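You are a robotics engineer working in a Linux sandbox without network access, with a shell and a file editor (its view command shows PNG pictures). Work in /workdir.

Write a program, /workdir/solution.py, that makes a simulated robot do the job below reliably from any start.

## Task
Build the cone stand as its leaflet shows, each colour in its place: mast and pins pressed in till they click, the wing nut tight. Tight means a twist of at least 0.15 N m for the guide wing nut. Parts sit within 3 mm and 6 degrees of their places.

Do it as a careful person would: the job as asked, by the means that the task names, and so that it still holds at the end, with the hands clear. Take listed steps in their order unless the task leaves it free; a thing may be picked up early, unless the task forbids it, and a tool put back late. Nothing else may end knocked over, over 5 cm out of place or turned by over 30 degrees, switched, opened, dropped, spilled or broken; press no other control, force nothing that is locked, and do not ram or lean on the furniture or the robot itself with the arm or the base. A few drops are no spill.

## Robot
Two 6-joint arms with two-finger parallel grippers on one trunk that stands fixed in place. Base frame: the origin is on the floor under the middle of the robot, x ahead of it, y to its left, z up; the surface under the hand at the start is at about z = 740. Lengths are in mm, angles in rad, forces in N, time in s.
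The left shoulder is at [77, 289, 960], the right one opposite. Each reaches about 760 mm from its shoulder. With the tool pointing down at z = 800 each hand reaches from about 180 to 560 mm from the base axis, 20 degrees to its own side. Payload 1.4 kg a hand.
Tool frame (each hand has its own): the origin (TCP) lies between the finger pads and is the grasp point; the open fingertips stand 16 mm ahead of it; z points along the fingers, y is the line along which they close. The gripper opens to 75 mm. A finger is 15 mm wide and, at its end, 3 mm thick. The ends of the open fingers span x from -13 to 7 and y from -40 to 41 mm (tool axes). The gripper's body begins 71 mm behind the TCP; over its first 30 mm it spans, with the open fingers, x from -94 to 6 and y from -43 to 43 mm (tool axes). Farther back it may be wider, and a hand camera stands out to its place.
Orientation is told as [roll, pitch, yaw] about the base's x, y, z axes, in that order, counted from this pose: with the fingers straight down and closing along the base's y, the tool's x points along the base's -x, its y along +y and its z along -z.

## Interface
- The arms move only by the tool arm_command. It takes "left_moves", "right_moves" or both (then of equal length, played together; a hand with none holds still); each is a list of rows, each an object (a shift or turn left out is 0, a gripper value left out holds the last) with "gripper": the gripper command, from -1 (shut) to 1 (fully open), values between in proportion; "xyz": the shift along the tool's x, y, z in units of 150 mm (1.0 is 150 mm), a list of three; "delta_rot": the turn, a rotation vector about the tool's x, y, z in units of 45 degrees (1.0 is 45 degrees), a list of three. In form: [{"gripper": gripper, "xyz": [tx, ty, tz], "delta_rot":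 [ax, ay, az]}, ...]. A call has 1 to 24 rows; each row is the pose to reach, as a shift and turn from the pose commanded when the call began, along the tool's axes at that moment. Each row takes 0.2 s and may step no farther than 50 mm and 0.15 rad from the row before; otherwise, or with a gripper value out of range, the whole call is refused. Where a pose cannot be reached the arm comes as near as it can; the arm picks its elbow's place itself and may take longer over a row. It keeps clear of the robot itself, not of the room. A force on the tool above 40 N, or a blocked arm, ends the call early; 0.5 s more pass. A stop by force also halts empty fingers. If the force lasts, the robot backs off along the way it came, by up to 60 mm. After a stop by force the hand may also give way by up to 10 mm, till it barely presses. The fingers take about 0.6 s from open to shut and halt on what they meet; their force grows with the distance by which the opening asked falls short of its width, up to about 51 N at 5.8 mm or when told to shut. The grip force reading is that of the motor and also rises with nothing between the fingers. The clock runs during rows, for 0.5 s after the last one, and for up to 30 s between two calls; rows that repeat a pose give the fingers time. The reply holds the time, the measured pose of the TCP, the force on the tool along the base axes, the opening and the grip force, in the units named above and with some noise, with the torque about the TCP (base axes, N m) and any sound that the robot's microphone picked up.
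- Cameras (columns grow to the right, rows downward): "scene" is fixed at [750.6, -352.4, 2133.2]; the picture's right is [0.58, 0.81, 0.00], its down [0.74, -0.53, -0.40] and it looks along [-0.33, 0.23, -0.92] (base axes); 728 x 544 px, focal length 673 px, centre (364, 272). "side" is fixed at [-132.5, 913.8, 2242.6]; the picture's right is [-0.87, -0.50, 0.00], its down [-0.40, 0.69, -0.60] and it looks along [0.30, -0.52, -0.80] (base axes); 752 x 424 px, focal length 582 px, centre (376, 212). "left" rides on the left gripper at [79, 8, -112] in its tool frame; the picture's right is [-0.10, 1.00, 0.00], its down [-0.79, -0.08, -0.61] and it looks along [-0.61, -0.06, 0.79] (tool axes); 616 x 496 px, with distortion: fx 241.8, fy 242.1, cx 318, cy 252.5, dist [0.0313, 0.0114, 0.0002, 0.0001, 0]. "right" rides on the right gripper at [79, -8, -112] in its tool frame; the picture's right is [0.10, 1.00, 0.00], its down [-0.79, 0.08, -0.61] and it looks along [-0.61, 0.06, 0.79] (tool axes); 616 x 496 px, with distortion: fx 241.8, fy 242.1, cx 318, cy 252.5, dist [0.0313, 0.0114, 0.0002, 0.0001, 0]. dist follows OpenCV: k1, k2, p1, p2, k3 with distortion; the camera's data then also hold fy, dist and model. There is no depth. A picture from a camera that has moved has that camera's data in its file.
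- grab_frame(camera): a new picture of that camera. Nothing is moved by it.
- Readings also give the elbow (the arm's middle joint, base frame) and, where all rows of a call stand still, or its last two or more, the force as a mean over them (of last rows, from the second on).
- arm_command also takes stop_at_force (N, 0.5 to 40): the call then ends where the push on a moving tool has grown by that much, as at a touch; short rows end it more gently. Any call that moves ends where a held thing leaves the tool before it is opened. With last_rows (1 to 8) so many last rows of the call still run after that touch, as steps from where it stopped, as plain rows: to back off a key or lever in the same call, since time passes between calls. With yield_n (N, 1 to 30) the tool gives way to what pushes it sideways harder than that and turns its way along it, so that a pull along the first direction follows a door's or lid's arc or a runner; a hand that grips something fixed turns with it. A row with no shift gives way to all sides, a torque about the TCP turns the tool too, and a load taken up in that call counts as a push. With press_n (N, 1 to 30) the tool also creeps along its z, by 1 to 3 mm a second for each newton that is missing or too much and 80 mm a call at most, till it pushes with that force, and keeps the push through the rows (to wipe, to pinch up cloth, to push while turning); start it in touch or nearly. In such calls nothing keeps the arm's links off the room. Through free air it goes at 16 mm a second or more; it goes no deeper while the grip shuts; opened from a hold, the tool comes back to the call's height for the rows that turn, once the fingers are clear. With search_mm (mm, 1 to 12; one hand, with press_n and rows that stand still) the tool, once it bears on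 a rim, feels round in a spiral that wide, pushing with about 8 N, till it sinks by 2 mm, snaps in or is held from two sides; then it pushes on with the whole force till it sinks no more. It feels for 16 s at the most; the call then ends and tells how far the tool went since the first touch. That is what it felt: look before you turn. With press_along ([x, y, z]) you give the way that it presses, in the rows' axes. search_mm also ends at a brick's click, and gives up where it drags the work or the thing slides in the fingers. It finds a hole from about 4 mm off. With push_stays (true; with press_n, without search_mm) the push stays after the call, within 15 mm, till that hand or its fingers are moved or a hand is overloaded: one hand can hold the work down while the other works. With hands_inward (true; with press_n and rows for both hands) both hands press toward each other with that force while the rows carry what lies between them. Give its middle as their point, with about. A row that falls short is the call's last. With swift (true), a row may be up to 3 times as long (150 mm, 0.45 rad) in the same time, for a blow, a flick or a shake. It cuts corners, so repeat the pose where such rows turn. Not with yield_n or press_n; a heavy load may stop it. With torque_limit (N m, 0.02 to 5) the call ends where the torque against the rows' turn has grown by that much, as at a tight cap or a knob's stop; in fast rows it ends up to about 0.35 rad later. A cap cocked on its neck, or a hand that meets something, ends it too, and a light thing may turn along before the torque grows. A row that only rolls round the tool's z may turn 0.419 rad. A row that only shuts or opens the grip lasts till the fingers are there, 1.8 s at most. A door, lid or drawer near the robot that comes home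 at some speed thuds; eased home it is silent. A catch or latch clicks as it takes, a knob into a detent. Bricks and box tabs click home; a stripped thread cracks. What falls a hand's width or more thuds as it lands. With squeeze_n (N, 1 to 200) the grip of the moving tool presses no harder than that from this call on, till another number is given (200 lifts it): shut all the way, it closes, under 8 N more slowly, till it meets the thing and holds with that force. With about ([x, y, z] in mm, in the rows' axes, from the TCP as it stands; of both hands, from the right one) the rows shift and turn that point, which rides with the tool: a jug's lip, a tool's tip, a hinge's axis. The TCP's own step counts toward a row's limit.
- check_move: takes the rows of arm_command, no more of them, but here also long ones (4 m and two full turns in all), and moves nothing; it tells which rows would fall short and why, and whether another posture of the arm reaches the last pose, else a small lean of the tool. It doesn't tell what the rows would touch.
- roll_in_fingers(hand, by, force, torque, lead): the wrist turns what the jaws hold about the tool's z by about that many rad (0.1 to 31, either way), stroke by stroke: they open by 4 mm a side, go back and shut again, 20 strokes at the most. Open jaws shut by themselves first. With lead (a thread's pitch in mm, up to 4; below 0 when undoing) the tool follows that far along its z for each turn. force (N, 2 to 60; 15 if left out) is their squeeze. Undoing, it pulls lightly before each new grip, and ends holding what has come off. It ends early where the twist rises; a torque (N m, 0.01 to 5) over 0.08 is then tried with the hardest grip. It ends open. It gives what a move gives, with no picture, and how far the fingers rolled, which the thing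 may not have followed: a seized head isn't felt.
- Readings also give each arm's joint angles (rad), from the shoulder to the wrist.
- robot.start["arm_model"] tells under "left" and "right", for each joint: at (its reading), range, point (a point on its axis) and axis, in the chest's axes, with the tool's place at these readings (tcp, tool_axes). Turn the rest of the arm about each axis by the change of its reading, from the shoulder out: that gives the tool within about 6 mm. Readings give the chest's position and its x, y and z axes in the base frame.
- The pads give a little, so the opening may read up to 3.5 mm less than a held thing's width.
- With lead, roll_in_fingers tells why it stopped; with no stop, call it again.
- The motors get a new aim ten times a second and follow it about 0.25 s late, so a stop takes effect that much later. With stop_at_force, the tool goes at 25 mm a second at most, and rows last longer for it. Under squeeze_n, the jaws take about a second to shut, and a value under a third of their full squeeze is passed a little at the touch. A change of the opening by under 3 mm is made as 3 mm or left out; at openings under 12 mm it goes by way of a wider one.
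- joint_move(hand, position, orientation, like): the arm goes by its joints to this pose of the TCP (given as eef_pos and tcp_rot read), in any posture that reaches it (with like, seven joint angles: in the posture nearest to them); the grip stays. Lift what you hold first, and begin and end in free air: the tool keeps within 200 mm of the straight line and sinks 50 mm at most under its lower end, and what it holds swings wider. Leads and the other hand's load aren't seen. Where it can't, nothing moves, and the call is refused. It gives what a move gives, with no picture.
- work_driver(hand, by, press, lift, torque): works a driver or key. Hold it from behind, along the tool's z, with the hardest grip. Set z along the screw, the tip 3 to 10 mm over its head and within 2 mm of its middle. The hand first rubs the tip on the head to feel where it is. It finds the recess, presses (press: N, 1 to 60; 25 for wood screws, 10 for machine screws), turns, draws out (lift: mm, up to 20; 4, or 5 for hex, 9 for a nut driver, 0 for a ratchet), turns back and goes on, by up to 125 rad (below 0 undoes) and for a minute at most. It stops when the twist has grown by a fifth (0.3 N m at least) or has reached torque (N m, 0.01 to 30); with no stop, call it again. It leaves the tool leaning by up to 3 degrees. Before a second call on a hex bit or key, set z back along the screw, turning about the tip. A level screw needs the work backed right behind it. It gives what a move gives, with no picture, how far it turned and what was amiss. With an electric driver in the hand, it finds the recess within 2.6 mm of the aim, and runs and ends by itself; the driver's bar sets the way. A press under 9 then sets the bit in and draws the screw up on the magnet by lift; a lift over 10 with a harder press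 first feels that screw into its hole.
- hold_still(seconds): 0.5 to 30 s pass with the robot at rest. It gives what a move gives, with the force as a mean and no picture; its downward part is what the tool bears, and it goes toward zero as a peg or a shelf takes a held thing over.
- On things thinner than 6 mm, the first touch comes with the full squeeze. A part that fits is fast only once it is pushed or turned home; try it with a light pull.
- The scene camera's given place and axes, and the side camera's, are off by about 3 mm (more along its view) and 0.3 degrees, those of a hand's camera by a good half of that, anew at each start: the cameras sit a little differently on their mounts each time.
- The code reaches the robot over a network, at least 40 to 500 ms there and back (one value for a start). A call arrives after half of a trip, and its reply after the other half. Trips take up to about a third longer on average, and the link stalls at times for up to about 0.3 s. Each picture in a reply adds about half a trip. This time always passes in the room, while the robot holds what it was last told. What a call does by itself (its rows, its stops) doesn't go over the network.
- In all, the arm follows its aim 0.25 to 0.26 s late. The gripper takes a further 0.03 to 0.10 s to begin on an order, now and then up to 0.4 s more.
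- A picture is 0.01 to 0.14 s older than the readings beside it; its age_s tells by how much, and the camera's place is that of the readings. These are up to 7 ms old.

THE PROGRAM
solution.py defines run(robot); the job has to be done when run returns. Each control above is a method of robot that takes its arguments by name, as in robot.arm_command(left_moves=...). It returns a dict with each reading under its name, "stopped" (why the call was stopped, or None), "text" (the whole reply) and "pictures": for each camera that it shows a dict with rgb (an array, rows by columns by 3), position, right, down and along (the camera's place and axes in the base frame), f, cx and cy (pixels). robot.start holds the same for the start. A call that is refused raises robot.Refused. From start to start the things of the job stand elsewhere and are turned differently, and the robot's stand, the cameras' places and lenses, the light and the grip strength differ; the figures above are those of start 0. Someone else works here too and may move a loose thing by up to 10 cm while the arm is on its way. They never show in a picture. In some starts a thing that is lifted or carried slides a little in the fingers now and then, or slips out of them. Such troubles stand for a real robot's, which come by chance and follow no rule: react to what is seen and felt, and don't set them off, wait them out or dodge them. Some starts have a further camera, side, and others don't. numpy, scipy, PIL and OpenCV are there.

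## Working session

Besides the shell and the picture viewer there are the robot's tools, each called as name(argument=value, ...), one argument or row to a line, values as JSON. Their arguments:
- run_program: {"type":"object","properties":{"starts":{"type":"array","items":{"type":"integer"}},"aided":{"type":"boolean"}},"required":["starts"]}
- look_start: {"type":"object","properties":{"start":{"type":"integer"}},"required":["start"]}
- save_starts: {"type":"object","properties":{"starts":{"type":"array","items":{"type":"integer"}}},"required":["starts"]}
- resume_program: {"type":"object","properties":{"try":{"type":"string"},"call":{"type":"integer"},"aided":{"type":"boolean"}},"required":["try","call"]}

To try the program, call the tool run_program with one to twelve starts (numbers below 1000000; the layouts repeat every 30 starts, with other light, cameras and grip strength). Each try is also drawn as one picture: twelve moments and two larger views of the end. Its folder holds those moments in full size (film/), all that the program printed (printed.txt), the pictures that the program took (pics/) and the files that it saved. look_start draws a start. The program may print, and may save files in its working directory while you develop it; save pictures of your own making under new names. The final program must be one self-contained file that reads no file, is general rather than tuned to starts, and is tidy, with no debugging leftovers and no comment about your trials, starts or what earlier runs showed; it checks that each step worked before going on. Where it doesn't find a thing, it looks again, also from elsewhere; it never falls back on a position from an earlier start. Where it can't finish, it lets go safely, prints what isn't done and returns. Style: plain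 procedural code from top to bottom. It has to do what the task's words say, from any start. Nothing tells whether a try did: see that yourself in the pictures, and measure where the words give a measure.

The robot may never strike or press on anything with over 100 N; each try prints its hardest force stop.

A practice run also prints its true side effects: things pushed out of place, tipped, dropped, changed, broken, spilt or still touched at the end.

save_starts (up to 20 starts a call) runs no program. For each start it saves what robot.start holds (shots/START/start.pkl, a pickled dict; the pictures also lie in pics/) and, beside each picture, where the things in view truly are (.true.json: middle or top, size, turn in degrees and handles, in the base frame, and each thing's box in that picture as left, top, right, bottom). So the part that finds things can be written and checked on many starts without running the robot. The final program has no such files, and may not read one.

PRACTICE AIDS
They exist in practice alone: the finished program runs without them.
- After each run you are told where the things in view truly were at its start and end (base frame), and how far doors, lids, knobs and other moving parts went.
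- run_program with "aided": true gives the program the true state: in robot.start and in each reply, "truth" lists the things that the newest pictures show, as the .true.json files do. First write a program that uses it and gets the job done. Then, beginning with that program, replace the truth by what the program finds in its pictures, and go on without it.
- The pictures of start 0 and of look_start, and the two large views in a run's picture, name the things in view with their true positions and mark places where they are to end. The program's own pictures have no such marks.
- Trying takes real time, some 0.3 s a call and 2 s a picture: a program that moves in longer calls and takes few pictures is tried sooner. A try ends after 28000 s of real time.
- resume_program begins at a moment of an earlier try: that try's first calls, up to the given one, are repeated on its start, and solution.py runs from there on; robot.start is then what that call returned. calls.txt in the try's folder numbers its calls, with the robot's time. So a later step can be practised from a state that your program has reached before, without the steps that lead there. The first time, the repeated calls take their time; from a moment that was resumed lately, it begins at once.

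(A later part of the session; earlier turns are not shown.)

```bash
cd /workdir && wc -l src/*.py && ls dev && ls runs | tail -30
```

```text
   163 src/a_geometry.py
   248 src/b_shapes.py
   730 src/c_vision.py
   276 src/d_motion.py
   236 src/e_survey.py
   193 src/f_grasp.py
   299 src/g_job.py
   152 src/h_nut.py
    28 src/i_run.py
  2325 total
all30.sh
ba.py
c1.py
c10.pkl
c10.py
c11.py
c12.py
c13.py
c14.py
c15.py
c2.py
c3.pkl
c3.py
c4.py
c5.py
c6.py
c7.py
c8.py
c9.py
cam.py
cam0.pkl
cam15.pkl
cam3.pkl
crop.py
draw.py
e1.py
e2.py
e3.py
job.py
k0.py
k1.py
kin.py
lib0.py
lib1.py
lib2.py
m1.png
m2.png
m3.png
mk.py
mock.py
mock2.py
models0.py
mont.py
nutset.py
o0.txt
o15.txt
o3.txt
off.py
p1.py
par.sh
plan.py
plot.py
rp.py
s1.py
s10.py
s2.py
s3.py
s4.py
s5.py
s6.py
s7.py
s8.py
s9.py
sub.py
t.py
t1.py
t2.py
tab.py
tab2.py
truth.py
tune.py
v13.pkl
v21.pkl
vis.py
w.py
x0.py
x1.py
x10.py
x11.py
x12.py
x13.py
x2.py
x3.py
x4.py
x5.py
x6.py
x7.py
x8.py
x9.py
021_start0
022_start0
023_start0
024_start0
025_start0
026_start0
027_start0
028_start0
029_start1
029_start10
029_start14
029_start2
029_start22
029_start25
029_start3
029_start5
029_start6
029_start7
029_start8
029_start9
030_start0
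031_start10
031_start6
031_start9
032_start32
032_start33
032_start36
032_start37
032_start39
032_start52
```

```bash
cd /workdir && cat src/g_job.py
```

```text
# ---------------------------------------------------------------- picking up

def set_grip(arm, opening, rows=1, **options):
    return command(arm, np.tile(arm.q + arm.lead, (rows, 1)), opening, **options)


def grasp_pose(hold):
    """The tool's pose for this hold, and whether the fingertips are on the floor in it."""
    how, T = hold.how, pose(hold.thing)
    tool = T @ hold.pick @ how.poses[hold.grip]
    lift = floor_lift(hold.thing, T, tool, how.openings[hold.grip])
    return shift(z=lift) @ tool, lift > 1


def check_load(arm, picture=None):
    """Looks where the thing sits in the fingers, in which it may have slid, and at what lies round it."""
    thing, gripped = arm.load, inverse(arm.nominal)
    picture = picture or photograph(arm.hand)[0]
    loosen(thing, doubt((0.25, 0.1, 0.25), (0.1, 0.3, 0.2)), gripped)
    quality, amount = fit([picture], [thing], trial=True).get(thing, (1, 0))
    if quality < 0.6:
        home_in(thing, [picture], doubt((3, 0.3, 3), (1, 5, 2)), gripped)
    review([picture])
    log('in hand', show(thing.local @ gripped), sig(thing, arm.tool))


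def close_on(hold):
    """Reaches for the thing, keeping an eye on it, and shuts the fingers on it."""
    thing, arm, how = hold.thing, hold.arm, hold.how
    world.work = thing
    make_way(arm)
    arm.opening = opening = how.openings[hold.grip]
    planned, on_floor = grasp_pose(hold)
    travel(arm, joints_at(arm, planned @ shift(z=-REACH_IN)), opening)
    for back in (14, 2):
        picture, = photograph(arm.hand)
        seen = review([picture])
        log('moved', show(inverse(planned) @ grasp_pose(hold)[0]), sig(thing, arm.tool))
        if thing not in seen:
            lose(thing, 'is not where it was')
        if np.linalg.norm(pose_step(inverse(planned) @ grasp_pose(hold)[0]) / doubt(8, 10)) > 1:
            raise Trouble(f'the {thing.kind} has moved')
        glide(arm, grasp_pose(hold)[0] @ shift(z=-back))
    settle(arm, grasp_pose(hold)[0], np.zeros(3), np.array([1.8, 1.8, how.leeway]))
    if on_floor:
        glide(arm, shift(z=-2) @ grasp_pose(hold)[0], 3, touching=True)
    arm.width, arm.nominal = how.widths[hold.grip], inverse(how.poses[hold.grip])
    arm.grip_point = np.array([0, 0, how.aheads[hold.grip]])
    log('off', show(inverse(grasp_pose(hold)[0]) @ pose(arm.tool)))
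    set_grip(arm, 0, squeeze_n=how.squeeze)
    if not -4 - 6 * (thing.kind == 'pad') < arm.opening - arm.width < 2.5:
        set_grip(arm, opening)
        glide(arm, planned @ shift(z=-REACH_IN), 7)
        lose(thing, 'was missed by the fingers')


def pick_up(hold):
    thing, arm, how = hold.thing, hold.arm, hold.how
    close_on(hold)
    arm.load = thing
    attach(thing, arm.tool, hold.pick)
    loosen(thing, doubt((0.4, 3, 0.4), (5, 0.5, 3)), inverse(arm.nominal))
    glide(arm, shift(z=how.lift) @ pose(arm.tool), 5)
    thing.perch = None
    assume(thing, arm.tool, arm.nominal, doubt((50, 0.3, 50), (0.7, 90, 1)), inverse(arm.nominal))
    check_load(arm)


def let_go(arm):
    """Eases off, opens the fingers and draws them back."""
    push(arm, 0)
    thing, arm.load = arm.load, None
    attach(thing, None)
    set_grip(arm, arm.width + LET_GO)
    glide(arm, pose(arm.tool) @ shift(z=-REACH_IN), 7)
    return thing


def lay_down(arm, T):
    travel(arm, joints_at(arm, shift(z=20) @ T @ inverse(arm.load.local)))
    check_load(arm)
    for height in (6, -1):
        glide(arm, shift(z=height) @ T @ inverse(arm.load.local), 4, touching=height < 0)
    return let_go(arm)


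def hold_for_laying(arm, T):
    return present_hold(arm, T, HANDLING[arm.load.kind].alike, [shift(z=25)], 0.5)


def take(seat):
    """Gets a part into a hand that can bring it to the seat, by way of the table if need be.
    Returns the arm, and notes in the seat by which turn it suits the grip."""
    for _ in range(4):
        if not any(arm.load for arm in world.arms.values()):
            hold = plan_pick(take_stock(seat.kind), seat)
            log('PLAN', seat.kind, hold.arm.hand, hold.grip, '%.1f' % hold.cost, show(grasp_pose(hold)[0]))
            pick_up(hold)
        arm = next(arm for arm in world.arms.values() if arm.load)
        onward = present_hold(arm, seat_pose(seat), seat.turns[arm.hand], seat.moves, 0)
        if onward:
            seat.turn = onward.turn
            return arm
        plans = (plan_stop(arm.load, lambda T, _: hold_for_laying(arm, T), seat, caution) for caution in (1, 0.5, 0))
        hold, T = next(filter(None, plans), (None, None))
        if not hold:
            break
        log('STOP', show(T))
        thing = lay_down(arm, T @ hold.turn)
        thing.last_seen = middle_of(thing)
        examine(thing, thing.last_seen, 30)
    raise Trouble(f'no good grip on the {seat.kind}')


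# ---------------------------------------------------------------- putting in place

def tool_over(arm, seat, height, aside=(0, 0)):
    """The tool's pose that holds its load so high over the seat."""
    return seat_pose(seat) @ shift(*aside, height) @ seat.turn @ inverse(arm.load.local)


def tip_of(thing):
    return np.array([[0, 0, thing.model.skin[:, Z].min()]])


def offset_from(seat, thing):
    """Where the thing's lower end is, counted from where it belongs."""
    return (apply(inverse(seat_pose(seat)) @ pose(thing), tip_of(thing)) - tip_of(thing))[0]


def aim(arm, seat, height, aside=(0, 0), slack=0.8):
    settle(arm, tool_over(arm, seat, height, aside), apply(arm.load.local, tip_of(arm.load))[0], np.array([slack, slack, 2.5]))


# A soft arm slides forward as it meets something, so the tries close round a seat begin behind it.
ASIDE = np.vstack([[0, 0, 0], 1.4 * round_about(6)[[3, 4, 2, 5, 1, 0]],
                   2.8 * round_about(10)[[5, 7, 3, 6, 4, 8, 2, 9, 1, 0]]])[:, :2] - (0.6, 0)


def hover(arm, seat):
    """Brings the load over its seat, and down to just above where it enters."""
    height = HANDLING[seat.kind].entry
    make_way(arm)
    travel(arm, joints_at(arm, tool_over(arm, seat, height + 16)))
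    for above, slack in ((8, 3.0), (4, HANDLING[seat.kind].slack)):
        check_load(arm)
        log('rel', offset_from(seat, arm.load), sig(arm.load, seat.parent))
        if np.linalg.norm(offset_from(seat, arm.load)[:2]) > 25:
            raise Trouble('the stand has moved')
        aim(arm, seat, height + above, ASIDE[0], slack)
    checkpoint('above ' + arm.load.kind)


def watch(arm):
    """Has the other hand's camera look at the load's lower end from the side."""
    point = apply(pose(arm.load), tip_of(arm.load))[0]
    own = unit(pose(world.cameras[arm.hand])[:3, 3] - point)
    picture = look_at(world.arms[OTHER[arm.hand]], point, 150, [own], steep=0.4)
    if picture:
        check_load(arm, picture)


def sink(arm, seat, aside, force, bottom=-1.0):
    """Slides the load down as far as a push of this force takes it. Returns its height over the seat."""
    height = offset_from(seat, arm.load)[Z]
    entry = HANDLING[seat.kind].entry
    drop = max(height - entry, 1.5) + 2.5
    while height > bottom:
        drop = min(height + 4, drop)
        glide(arm, tool_over(arm, seat, height - drop, aside), 4, touching=True)
        free = height - offset_from(seat, arm.load)[Z] > 0.6 * drop
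        if not free:
            push(arm, force, 1)
        if not free and force > 5:
            push(arm, 0)
        before, (*aside, height) = height, offset_from(seat, arm.load)
        drop = 5 if height > entry - 4 else 15 if free and height > 25 else 10
        log('   sink', np.r_[aside, height])
        if before - height < 2:
            break
    return height


def lower(arm, seat, enough, force=3.0, bottom=-1.0):
    """Lowers the load to its seat. Where it catches, it is lifted a little and tried again close by."""
    height = sink(arm, seat, ASIDE[0], force, bottom)
    for count, aside in enumerate(ASIDE):
        if height < enough:
            return
        glide(arm, shift(z=4) @ pose(arm.tool), 4)
        if count in (0, 7):
            loosen(seat.parent, doubt(0, (0.7, 0.7, 0)) * (seat.parent is not world.base))
            watch(arm)
            log('rel', offset_from(seat, arm.load), sig(arm.load, seat.parent))
        aim(arm, seat, offset_from(seat, arm.load)[Z], aside, 0.6)
        height = sink(arm, seat, aside, force, bottom)
    draw_out(arm, seat)
    raise Trouble(f'the {seat.kind} does not go into its place')


def draw_out(arm, seat):
    glide(arm, shift(z=HANDLING[seat.kind].entry + 12 - offset_from(seat, arm.load)[Z]) @ pose(arm.tool), 5)


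def confirm(arm, thing, seat, clicked=False):
    """Checks that the thing has come to rest in its seat: by its edges in one picture, or else by its colour in several.
    From then on it is a landmark."""
    sigmas = doubt((0.4, 0.4, 0.5), 1) if clicked else doubt((0.6, 0.6, 4), 1.5)
    colours = []
    for steep in (None, 0.8, 0.5):
        put(thing, seat.local, sigmas, seat.parent)
        picture = look_from_near(middle_of(thing), 170, steep=steep) if steep else photograph(arm.hand)[0]
        if not picture:
            continue
        mark_taken(picture, ())
        colours.append(colour_match(picture, thing.model, pose(thing)[None])[0])
        home_in(thing, [picture], sigmas)
        quality, amount = fit([picture]).get(thing, (0, 0))
        log('CONFIRM', thing.kind, '%.2f/%.0f %.2f' % (quality, amount, colours[-1]), show(inverse(seat_pose(seat)) @ pose(thing)), sig(thing, seat.parent))
        if quality > 0.5 and amount > 20 and np.linalg.norm(offset_from(seat, thing)) < 5:
            break
    else:
        if np.mean(colours) < -0.1 and not clicked:
            lose(thing, 'has not come to rest in its place')
        put(thing, seat.local, sigmas, seat.parent)
    thing.built = True
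    return thing


# ---------------------------------------------------------------- the steps

def press_in(seat):
    """Mast and pins are pressed ever harder till the click is heard."""
    arm = take(seat)
    hover(arm, seat)
    clicks = world.clicks
    entered = 0.72 * HANDLING[seat.kind].entry
    lower(arm, seat, entered, 8, 5)
    for force in (13, 17, 21, 25, 29, 33):
        if world.clicks > clicks or push(arm, force)['stopped']:
            break
    thing = let_go(arm)
    if world.clicks == clicks:
        thing.perch = Record(parent=None, local=pose(thing))
        raise Trouble(f'the {seat.kind} does not click')
    return confirm(arm, thing, seat, clicked=True)


def slip_on(seat):
    """Parts that only have to be slid down to their seat."""
    arm = take(seat)
    hover(arm, seat)
    lower(arm, seat, max(5, 0.3 * HANDLING[seat.kind].entry))
    return confirm(arm, let_go(arm), seat)


def slide_collar(seat):
    """The hand can only follow the collar down the mast if it leans well back. So it lets the collar turn in a light grip."""
    collar = next(thing for thing in world.things if thing.kind == 'collar')
    leaning = np.array([hold[0] for hold in grips([(0, 0, 9)], range(56, 80, 2), 10, 26, 0)])
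    top = make_seat('collar', seat.parent, shift(z=COLLAR_SLIDE) @ seat.local)

    def way_down(arm, T, spin, stop):
        """The leaning grip with the most room from the top of the mast to so high over the seat, or None."""
        costs = holds_at(arm, collar, T @ shift(z=stop), spin[None], shift(z=np.linspace(20, COLLAR_SLIDE - stop, 5)),
                         leaning, np.full(len(leaning), 26 + LET_GO), 0.5).costs
        return leaning[costs.argmin()] if np.isfinite(costs.min()) else None

    for stop in (0, 15, 30, 60):
        top.turns = {hand: np.array([spin for spin in spins(4) if way_down(arm, seat_pose(seat), spin, stop) is not None])
                     for hand, arm in world.arms.items()}
        if any(np.isfinite(holds.costs).any() for holds in seat_holds(collar, top, 0.5).values()):
            break
    arm = take(top)
    hover(arm, top)
    lower(arm, top, 8)
    low = make_seat('collar', seat.parent, shift(z=stop) @ seat.local)
    low.turn = top.turn
    grip = way_down(arm, seat_pose(seat), low.turn, stop)
    if grip is None:
        draw_out(arm, top)
        raise Trouble('no room to lead the collar down')
    log('stop', stop, 'grip', show(grip), 'had', show(inverse(collar.local)))
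    set_grip(arm, 0, squeeze_n=4)
    pivot = shift(*arm.grip_point)
    lean = pose_step(collar.local @ grip)[4]
    glide(arm, pose(arm.tool) @ pivot @ turn(Y, lean) @ inverse(pivot), 5, touching=True)
    collar.local, arm.nominal = pivot @ turn(Y, -lean) @ inverse(pivot) @ collar.local, inverse(grip)
    loosen(collar, doubt((1.5, 0, 1.5), (0, 3, 0)), grip)
    check_load(arm)
    log('rel', offset_from(low, collar))
    checkpoint('pivoted')
    lower(arm, low, 25)
    return confirm(arm, let_go(arm), seat)


COLLAR_SLIDE = 156.0
```

```bash
cd /workdir && cat src/h_nut.py src/i_run.py; cat dev/job.py; cat /tmp/p.py
```

```text
# ---------------------------------------------------------------- the wing nut
# No hand can stand upright over the stud, so the nut is set on, run down with a fingertip and then twisted tight.

FINGERTIP = np.array([1.5, 0, 15.0])
STIR_RADIUS = 13.5
STIR_HEIGHT = 12.5
TIGHT = 0.4  # N m as read, the friction of the joints included


def about_stud(seat, tool, angles):
    """The tool's poses as it turns about the stud."""
    return seat_pose(seat) @ turn(Z, angles) @ inverse(seat_pose(seat)) @ tool


def start_thread(seat):
    """Sets the nut on the stud and turns it in as far as the wrist goes. A light pull tells whether the thread has taken."""
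    seat.turns = dict.fromkeys(SIDE, spins(36))
    seat.moves = [shift(z=8), shift(z=21), turn(Z, -20 * DEG) @ shift(z=5), turn(Z, -40 * DEG) @ shift(z=5)]
    arm = take(seat)
    hover(arm, seat)
    watch(arm)
    make_way(arm)
    for aside in ASIDE:
        aim(arm, seat, 11, aside, 0.6)
        checkpoint('aimed')
        sink(arm, seat, aside, 3, 5)
        tools = about_stud(seat, pose(arm.tool), -np.arange(0, 91, 5) * DEG)
        tools = tools[np.cumprod(reach_room(arm, tools) > 0.02) > 0]
        tools = tools[np.cumprod(hand_gaps(arm, tools, arm.opening, (arm.load, *known('washer', 'mast'))) > 0) > 0]
        if len(tools):
            play(arm, joints_at(arm, tools), touching=True, force=3)
        push(arm, 0)
        low = offset_from(seat, arm.load)
        glide(arm, shift(z=7) @ pose(arm.tool), 3, touching=True)
        log('PULL', 5 * len(tools), low, offset_from(seat, arm.load))
        if offset_from(seat, arm.load)[Z] < low[Z] + 3.5:
            nut = let_go(arm)
            attach(nut, seat.parent)
            nut.built = True
            return nut
    raise Trouble('the nut does not take the thread')


def stirring_tools(seat, leans, angles):
    """The tool's poses with the shut fingertips so far round the stud."""
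    return seat_pose(seat) @ shift(STIR_RADIUS * np.cos(angles), STIR_RADIUS * np.sin(angles), STIR_HEIGHT) @ leans @ shift(*-FINGERTIP)


def plan_stirring(nut, seat):
    """The arm and the lean of its tool for going round the stud. The fingers must rise steeply enough to clear the other wing."""
    yaws, pitches, rolls = (a.ravel() * DEG for a in np.meshgrid(range(0, 360, 15), range(0, 70, 5), range(0, 360, 30)))
    leans = tool_pose((0, 0, 0), yaws, pitches) @ turn(Z, rolls)
    balls = hand_balls('left', 0)
    centres = apply(leans, balls[:, :3] - FINGERTIP)
    out = np.linalg.norm(centres[..., :2], axis=-1)
    slopes = np.where((out > 12) & (out < 45), (centres[..., Z] - balls[:, 3]) / (out + 1e-6), 1.2).min(1)
    plans = []
    for arm in world.arms.values():
        tools = stirring_tools(seat, leans, np.arange(4)[:, None] * np.pi / 2)
        room = reach_room(arm, np.concatenate([tools, shift(z=22) @ tools])).min(0)
        costs = np.where(room > 0.02, 0.04 / (abs(room) + 0.03) - 2 * slopes + world.variety * world.random.random(len(room)), np.inf)
        for i in np.argsort(costs)[:25]:
            if np.isfinite(costs[i]) and hand_gaps(arm, tools[:, i], 0, (nut,), other=False).min() > 3:
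                plans.append((costs[i], arm, leans[i], slopes[i], room[i], yaws[i], pitches[i], rolls[i]))
    if not plans:
        raise Trouble('no hand gets to the nut')
    best = min(plans, key=lambda plan: plan[0])
    log('STIR', best[1].hand, np.array(best[3:5]), np.array(best[5:]) / DEG)
    return best[1:3]


def wing_angle(nut, seat):
    wing = (inverse(seat_pose(seat)) @ pose(nut))[:, X]
    return np.arctan2(wing[Y], wing[X])


def run_down(nut, seat):
    """Pushes a wing round and round with the shut fingertips till they are held back."""
    arm, lean = plan_stirring(nut, seat)
    angle = wing_angle(nut, seat) + np.pi / 2
    make_way(arm)
    arm.opening = 0.0
    travel(arm, joints_at(arm, shift(z=22) @ stirring_tools(seat, lean, angle)), 0)
    review(photograph(arm.hand))
    glide(arm, shift(z=10) @ stirring_tools(seat, lean, angle), 5)
    settle(arm, stirring_tools(seat, lean, angle), FINGERTIP, np.full(3, 2.0))
    checkpoint('stir')
    for count in range(48):
        angles = angle - np.array([1, 2, 3, 4, 5, 6, 6]) * 15 * DEG
        angle = angles[-1]
        tools = stirring_tools(seat, lean, angles)
        play(arm, joints_at(arm, tools), touching=True)
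        tip, wanted = (apply(inverse(seat_pose(seat)) @ T, FINGERTIP[None])[0] for T in (pose(arm.tool), tools[-1]))
        log('   stir', count, 'r %.1f lag %.0f z %.1f' % (np.hypot(*tip[:2]), (np.arctan2(tip[Y], tip[X]) - angle + np.pi) % (2 * np.pi) / DEG - 180, tip[Z]))
        if count % 4 == 3 and STIR_PICTURES:
            photograph(arm.hand)
        if np.linalg.norm((tip - wanted)[:2]) > 6:
            break
    angle = np.arctan2(tip[Y], tip[X])
    glide(arm, stirring_tools(seat, lean, angle + 20 * DEG), 3)
    glide(arm, shift(z=22) @ pose(arm.tool), 5)
    put(nut, seat.local @ turn(Z, angle - 25 * DEG), doubt((0.4, 0.4, 1), (0.5, 0.5, 12)), seat.parent)
    checkpoint('stirred')


STIR_PICTURES = True


def twist_tight(nut, seat):
    """Grips the nut and turns it little by little. Returns whether it got tight."""
    moves = turn(Z, -np.array([12, 25]) * DEG)
    for caution in (1, 0.5, 0):
        holds = {hand: holds_at(arm, nut, pose(nut), TWIST.picks, moves, TWIST.poses, TWIST.openings, caution) for hand, arm in world.arms.items()}
        hold = best_hold(nut, holds, holds, TWIST)
        if hold:
            break
    else:
        raise Trouble('no hand gets a grip on the nut')
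    arm = hold.arm
    log('TWIST', arm.hand, hold.grip, '%.1f' % hold.cost)
    close_on(hold)
    checkpoint('gripped')
    start, twist = pose(arm.tool), 0.0
    for tool in about_stud(seat, start, -np.arange(2, 90, 2) * DEG)[:, None]:
        if twist > TIGHT or reach_room(arm, tool)[0] < 0.01 or hand_gaps(arm, tool, arm.opening, (nut, *known('washer', 'mast')))[0] < -1:
            break
        play(arm, joints_at(arm, tool), touching=True)
        twist = (arm.moment + np.cross((pose(arm.tool) - seat_pose(seat))[:3, 3] / 1000, arm.force))[Z]
        turned = pose_step(pose(arm.tool) @ inverse(start))[5]
        log('   twist %.2f turned %.1f of %.0f' % (twist, turned / DEG, pose_step(tool[0] @ inverse(start))[5] / DEG))
    checkpoint('twisted')
    nut.local = nut.local @ turn(Z, pose_step(pose(arm.tool) @ inverse(start))[5])
    push(arm, 0)
    set_grip(arm, TWIST.openings[hold.grip])
    glide(arm, pose(arm.tool) @ shift(z=-REACH_IN), 7)
    return twist > TIGHT


def screw_on(seat):
    nut = start_thread(seat)
    checkpoint('started')
    run_down(nut, seat)
    picture = look_from_near(middle_of(nut), 135, steep=0.7)
    fit([picture], [other for other in known() if other is not nut])
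    home_in(nut, [picture], doubt((0.3, 0.3, 1.5), (0.5, 0.5, 20)))
    fit([picture], [nut])
    log('NUT', show(inverse(seat_pose(seat)) @ pose(nut)))
    twist_tight(nut, seat)
    photograph('left', 'right')
    return nut


# ---------------------------------------------------------------- the job

def do(step, kind, parent, x, y, z):
    """Carries out a step and returns the part. After a mishap it begins anew, with more and more variety in the choice of grips."""
    for attempt in range(7):
        world.variety = 0.4 * attempt
        try:
            return step(make_seat(kind, parent, shift(x, y, z)))
        except Trouble as trouble:
            print(f'{kind}: {trouble}')
            log('TROUBLE', trouble)
            checkpoint('trouble')
    raise Trouble(f'the {kind} is not in its place')


def build():
    base = world.base
    mast = do(press_in, 'mast', base, 75, 0, 11)
    do(slide_collar, 'collar', mast, 0, 0, 34)
    pins = [do(press_in, 'pin', base, 0, y, 20) for y in PIN_PLACES]
    for kinds, height in ((('dish',) * 3, 8), (('pad',) * 3, 11), (('holder',) * 3, 24), (CONE_COLOURS, 17)):
        for kind, pin in zip(kinds, pins):
            do(slip_on, kind, pin, 0, 0, height)
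    do(slip_on, 'guide', mast, 0, 0, MAST_LENGTH)
    do(slip_on, 'washer', mast, 0, 0, MAST_LENGTH + 12)
    do(screw_on, 'nut', mast, 0, 0, MAST_LENGTH + 14)
_do=do
def do(*s):
    DEV.k+=1
    if DEV.k<=len(world.done): return world.done[DEV.k-1]
    log('STEP',s[1]); r=_do(*s); world.done.append(r); checkpoint('done '+s[1]); return r
def body(robot):
    if not hasattr(world,'base'): set_up(robot); survey(); world.done=[]; checkpoint('survey')
    DEV.k=0; build()
import sys; sys.path.insert(0,'/workdir/dev'); import rp,time
DEV.shots=False
for path in sys.argv[1:]:
    t=ck(path); world.variety=0
    for x in world.things: x.perch=None; x.misses=0
    K=lambda k:[x for x in world.things if x.kind==k][0]
    mast,nut=K('mast'),K('nut'); put(mast,shift(75,0,11),np.zeros(6),world.base); put(K('guide'),shift(z=215),np.zeros(6),mast); put(K('washer'),shift(z=227),np.zeros(6),mast)
    for c,y in zip(CONE_COLOURS,PIN_PLACES): put(K(c),shift(0,y,37),np.zeros(6),world.base)
    seat=make_seat('nut',mast,shift(z=229)); put(nut,seat.local,np.zeros(6),mast); t0=time.time()
    try: plan_stirring(nut,seat)
    except Trouble as e: log(e)
    o=[DEV.lines[-1][5:],'%.0fs'%(time.time()-t0)]
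    for a in range(0,180,15):
        nut.local=seat.local@turn(Z,a*DEG)
        for caution in (1,0):
            holds={hand: holds_at(arm, nut, pose(nut), TWIST.picks, turn(Z,-np.array([12,25])*DEG), TWIST.poses, TWIST.openings, caution) for hand, arm in world.arms.items()}
            h=best_hold(nut,holds,holds,TWIST)
            if h: break
        o.append('%s%s%d%s'%(h.arm.hand[0],'TH'[h.grip>18],h.grip%19*10-90,'' if caution else '!') if h else '--')
    print(path.split('/')[-2],pose(mast)[:2,3].round(),*o)
```

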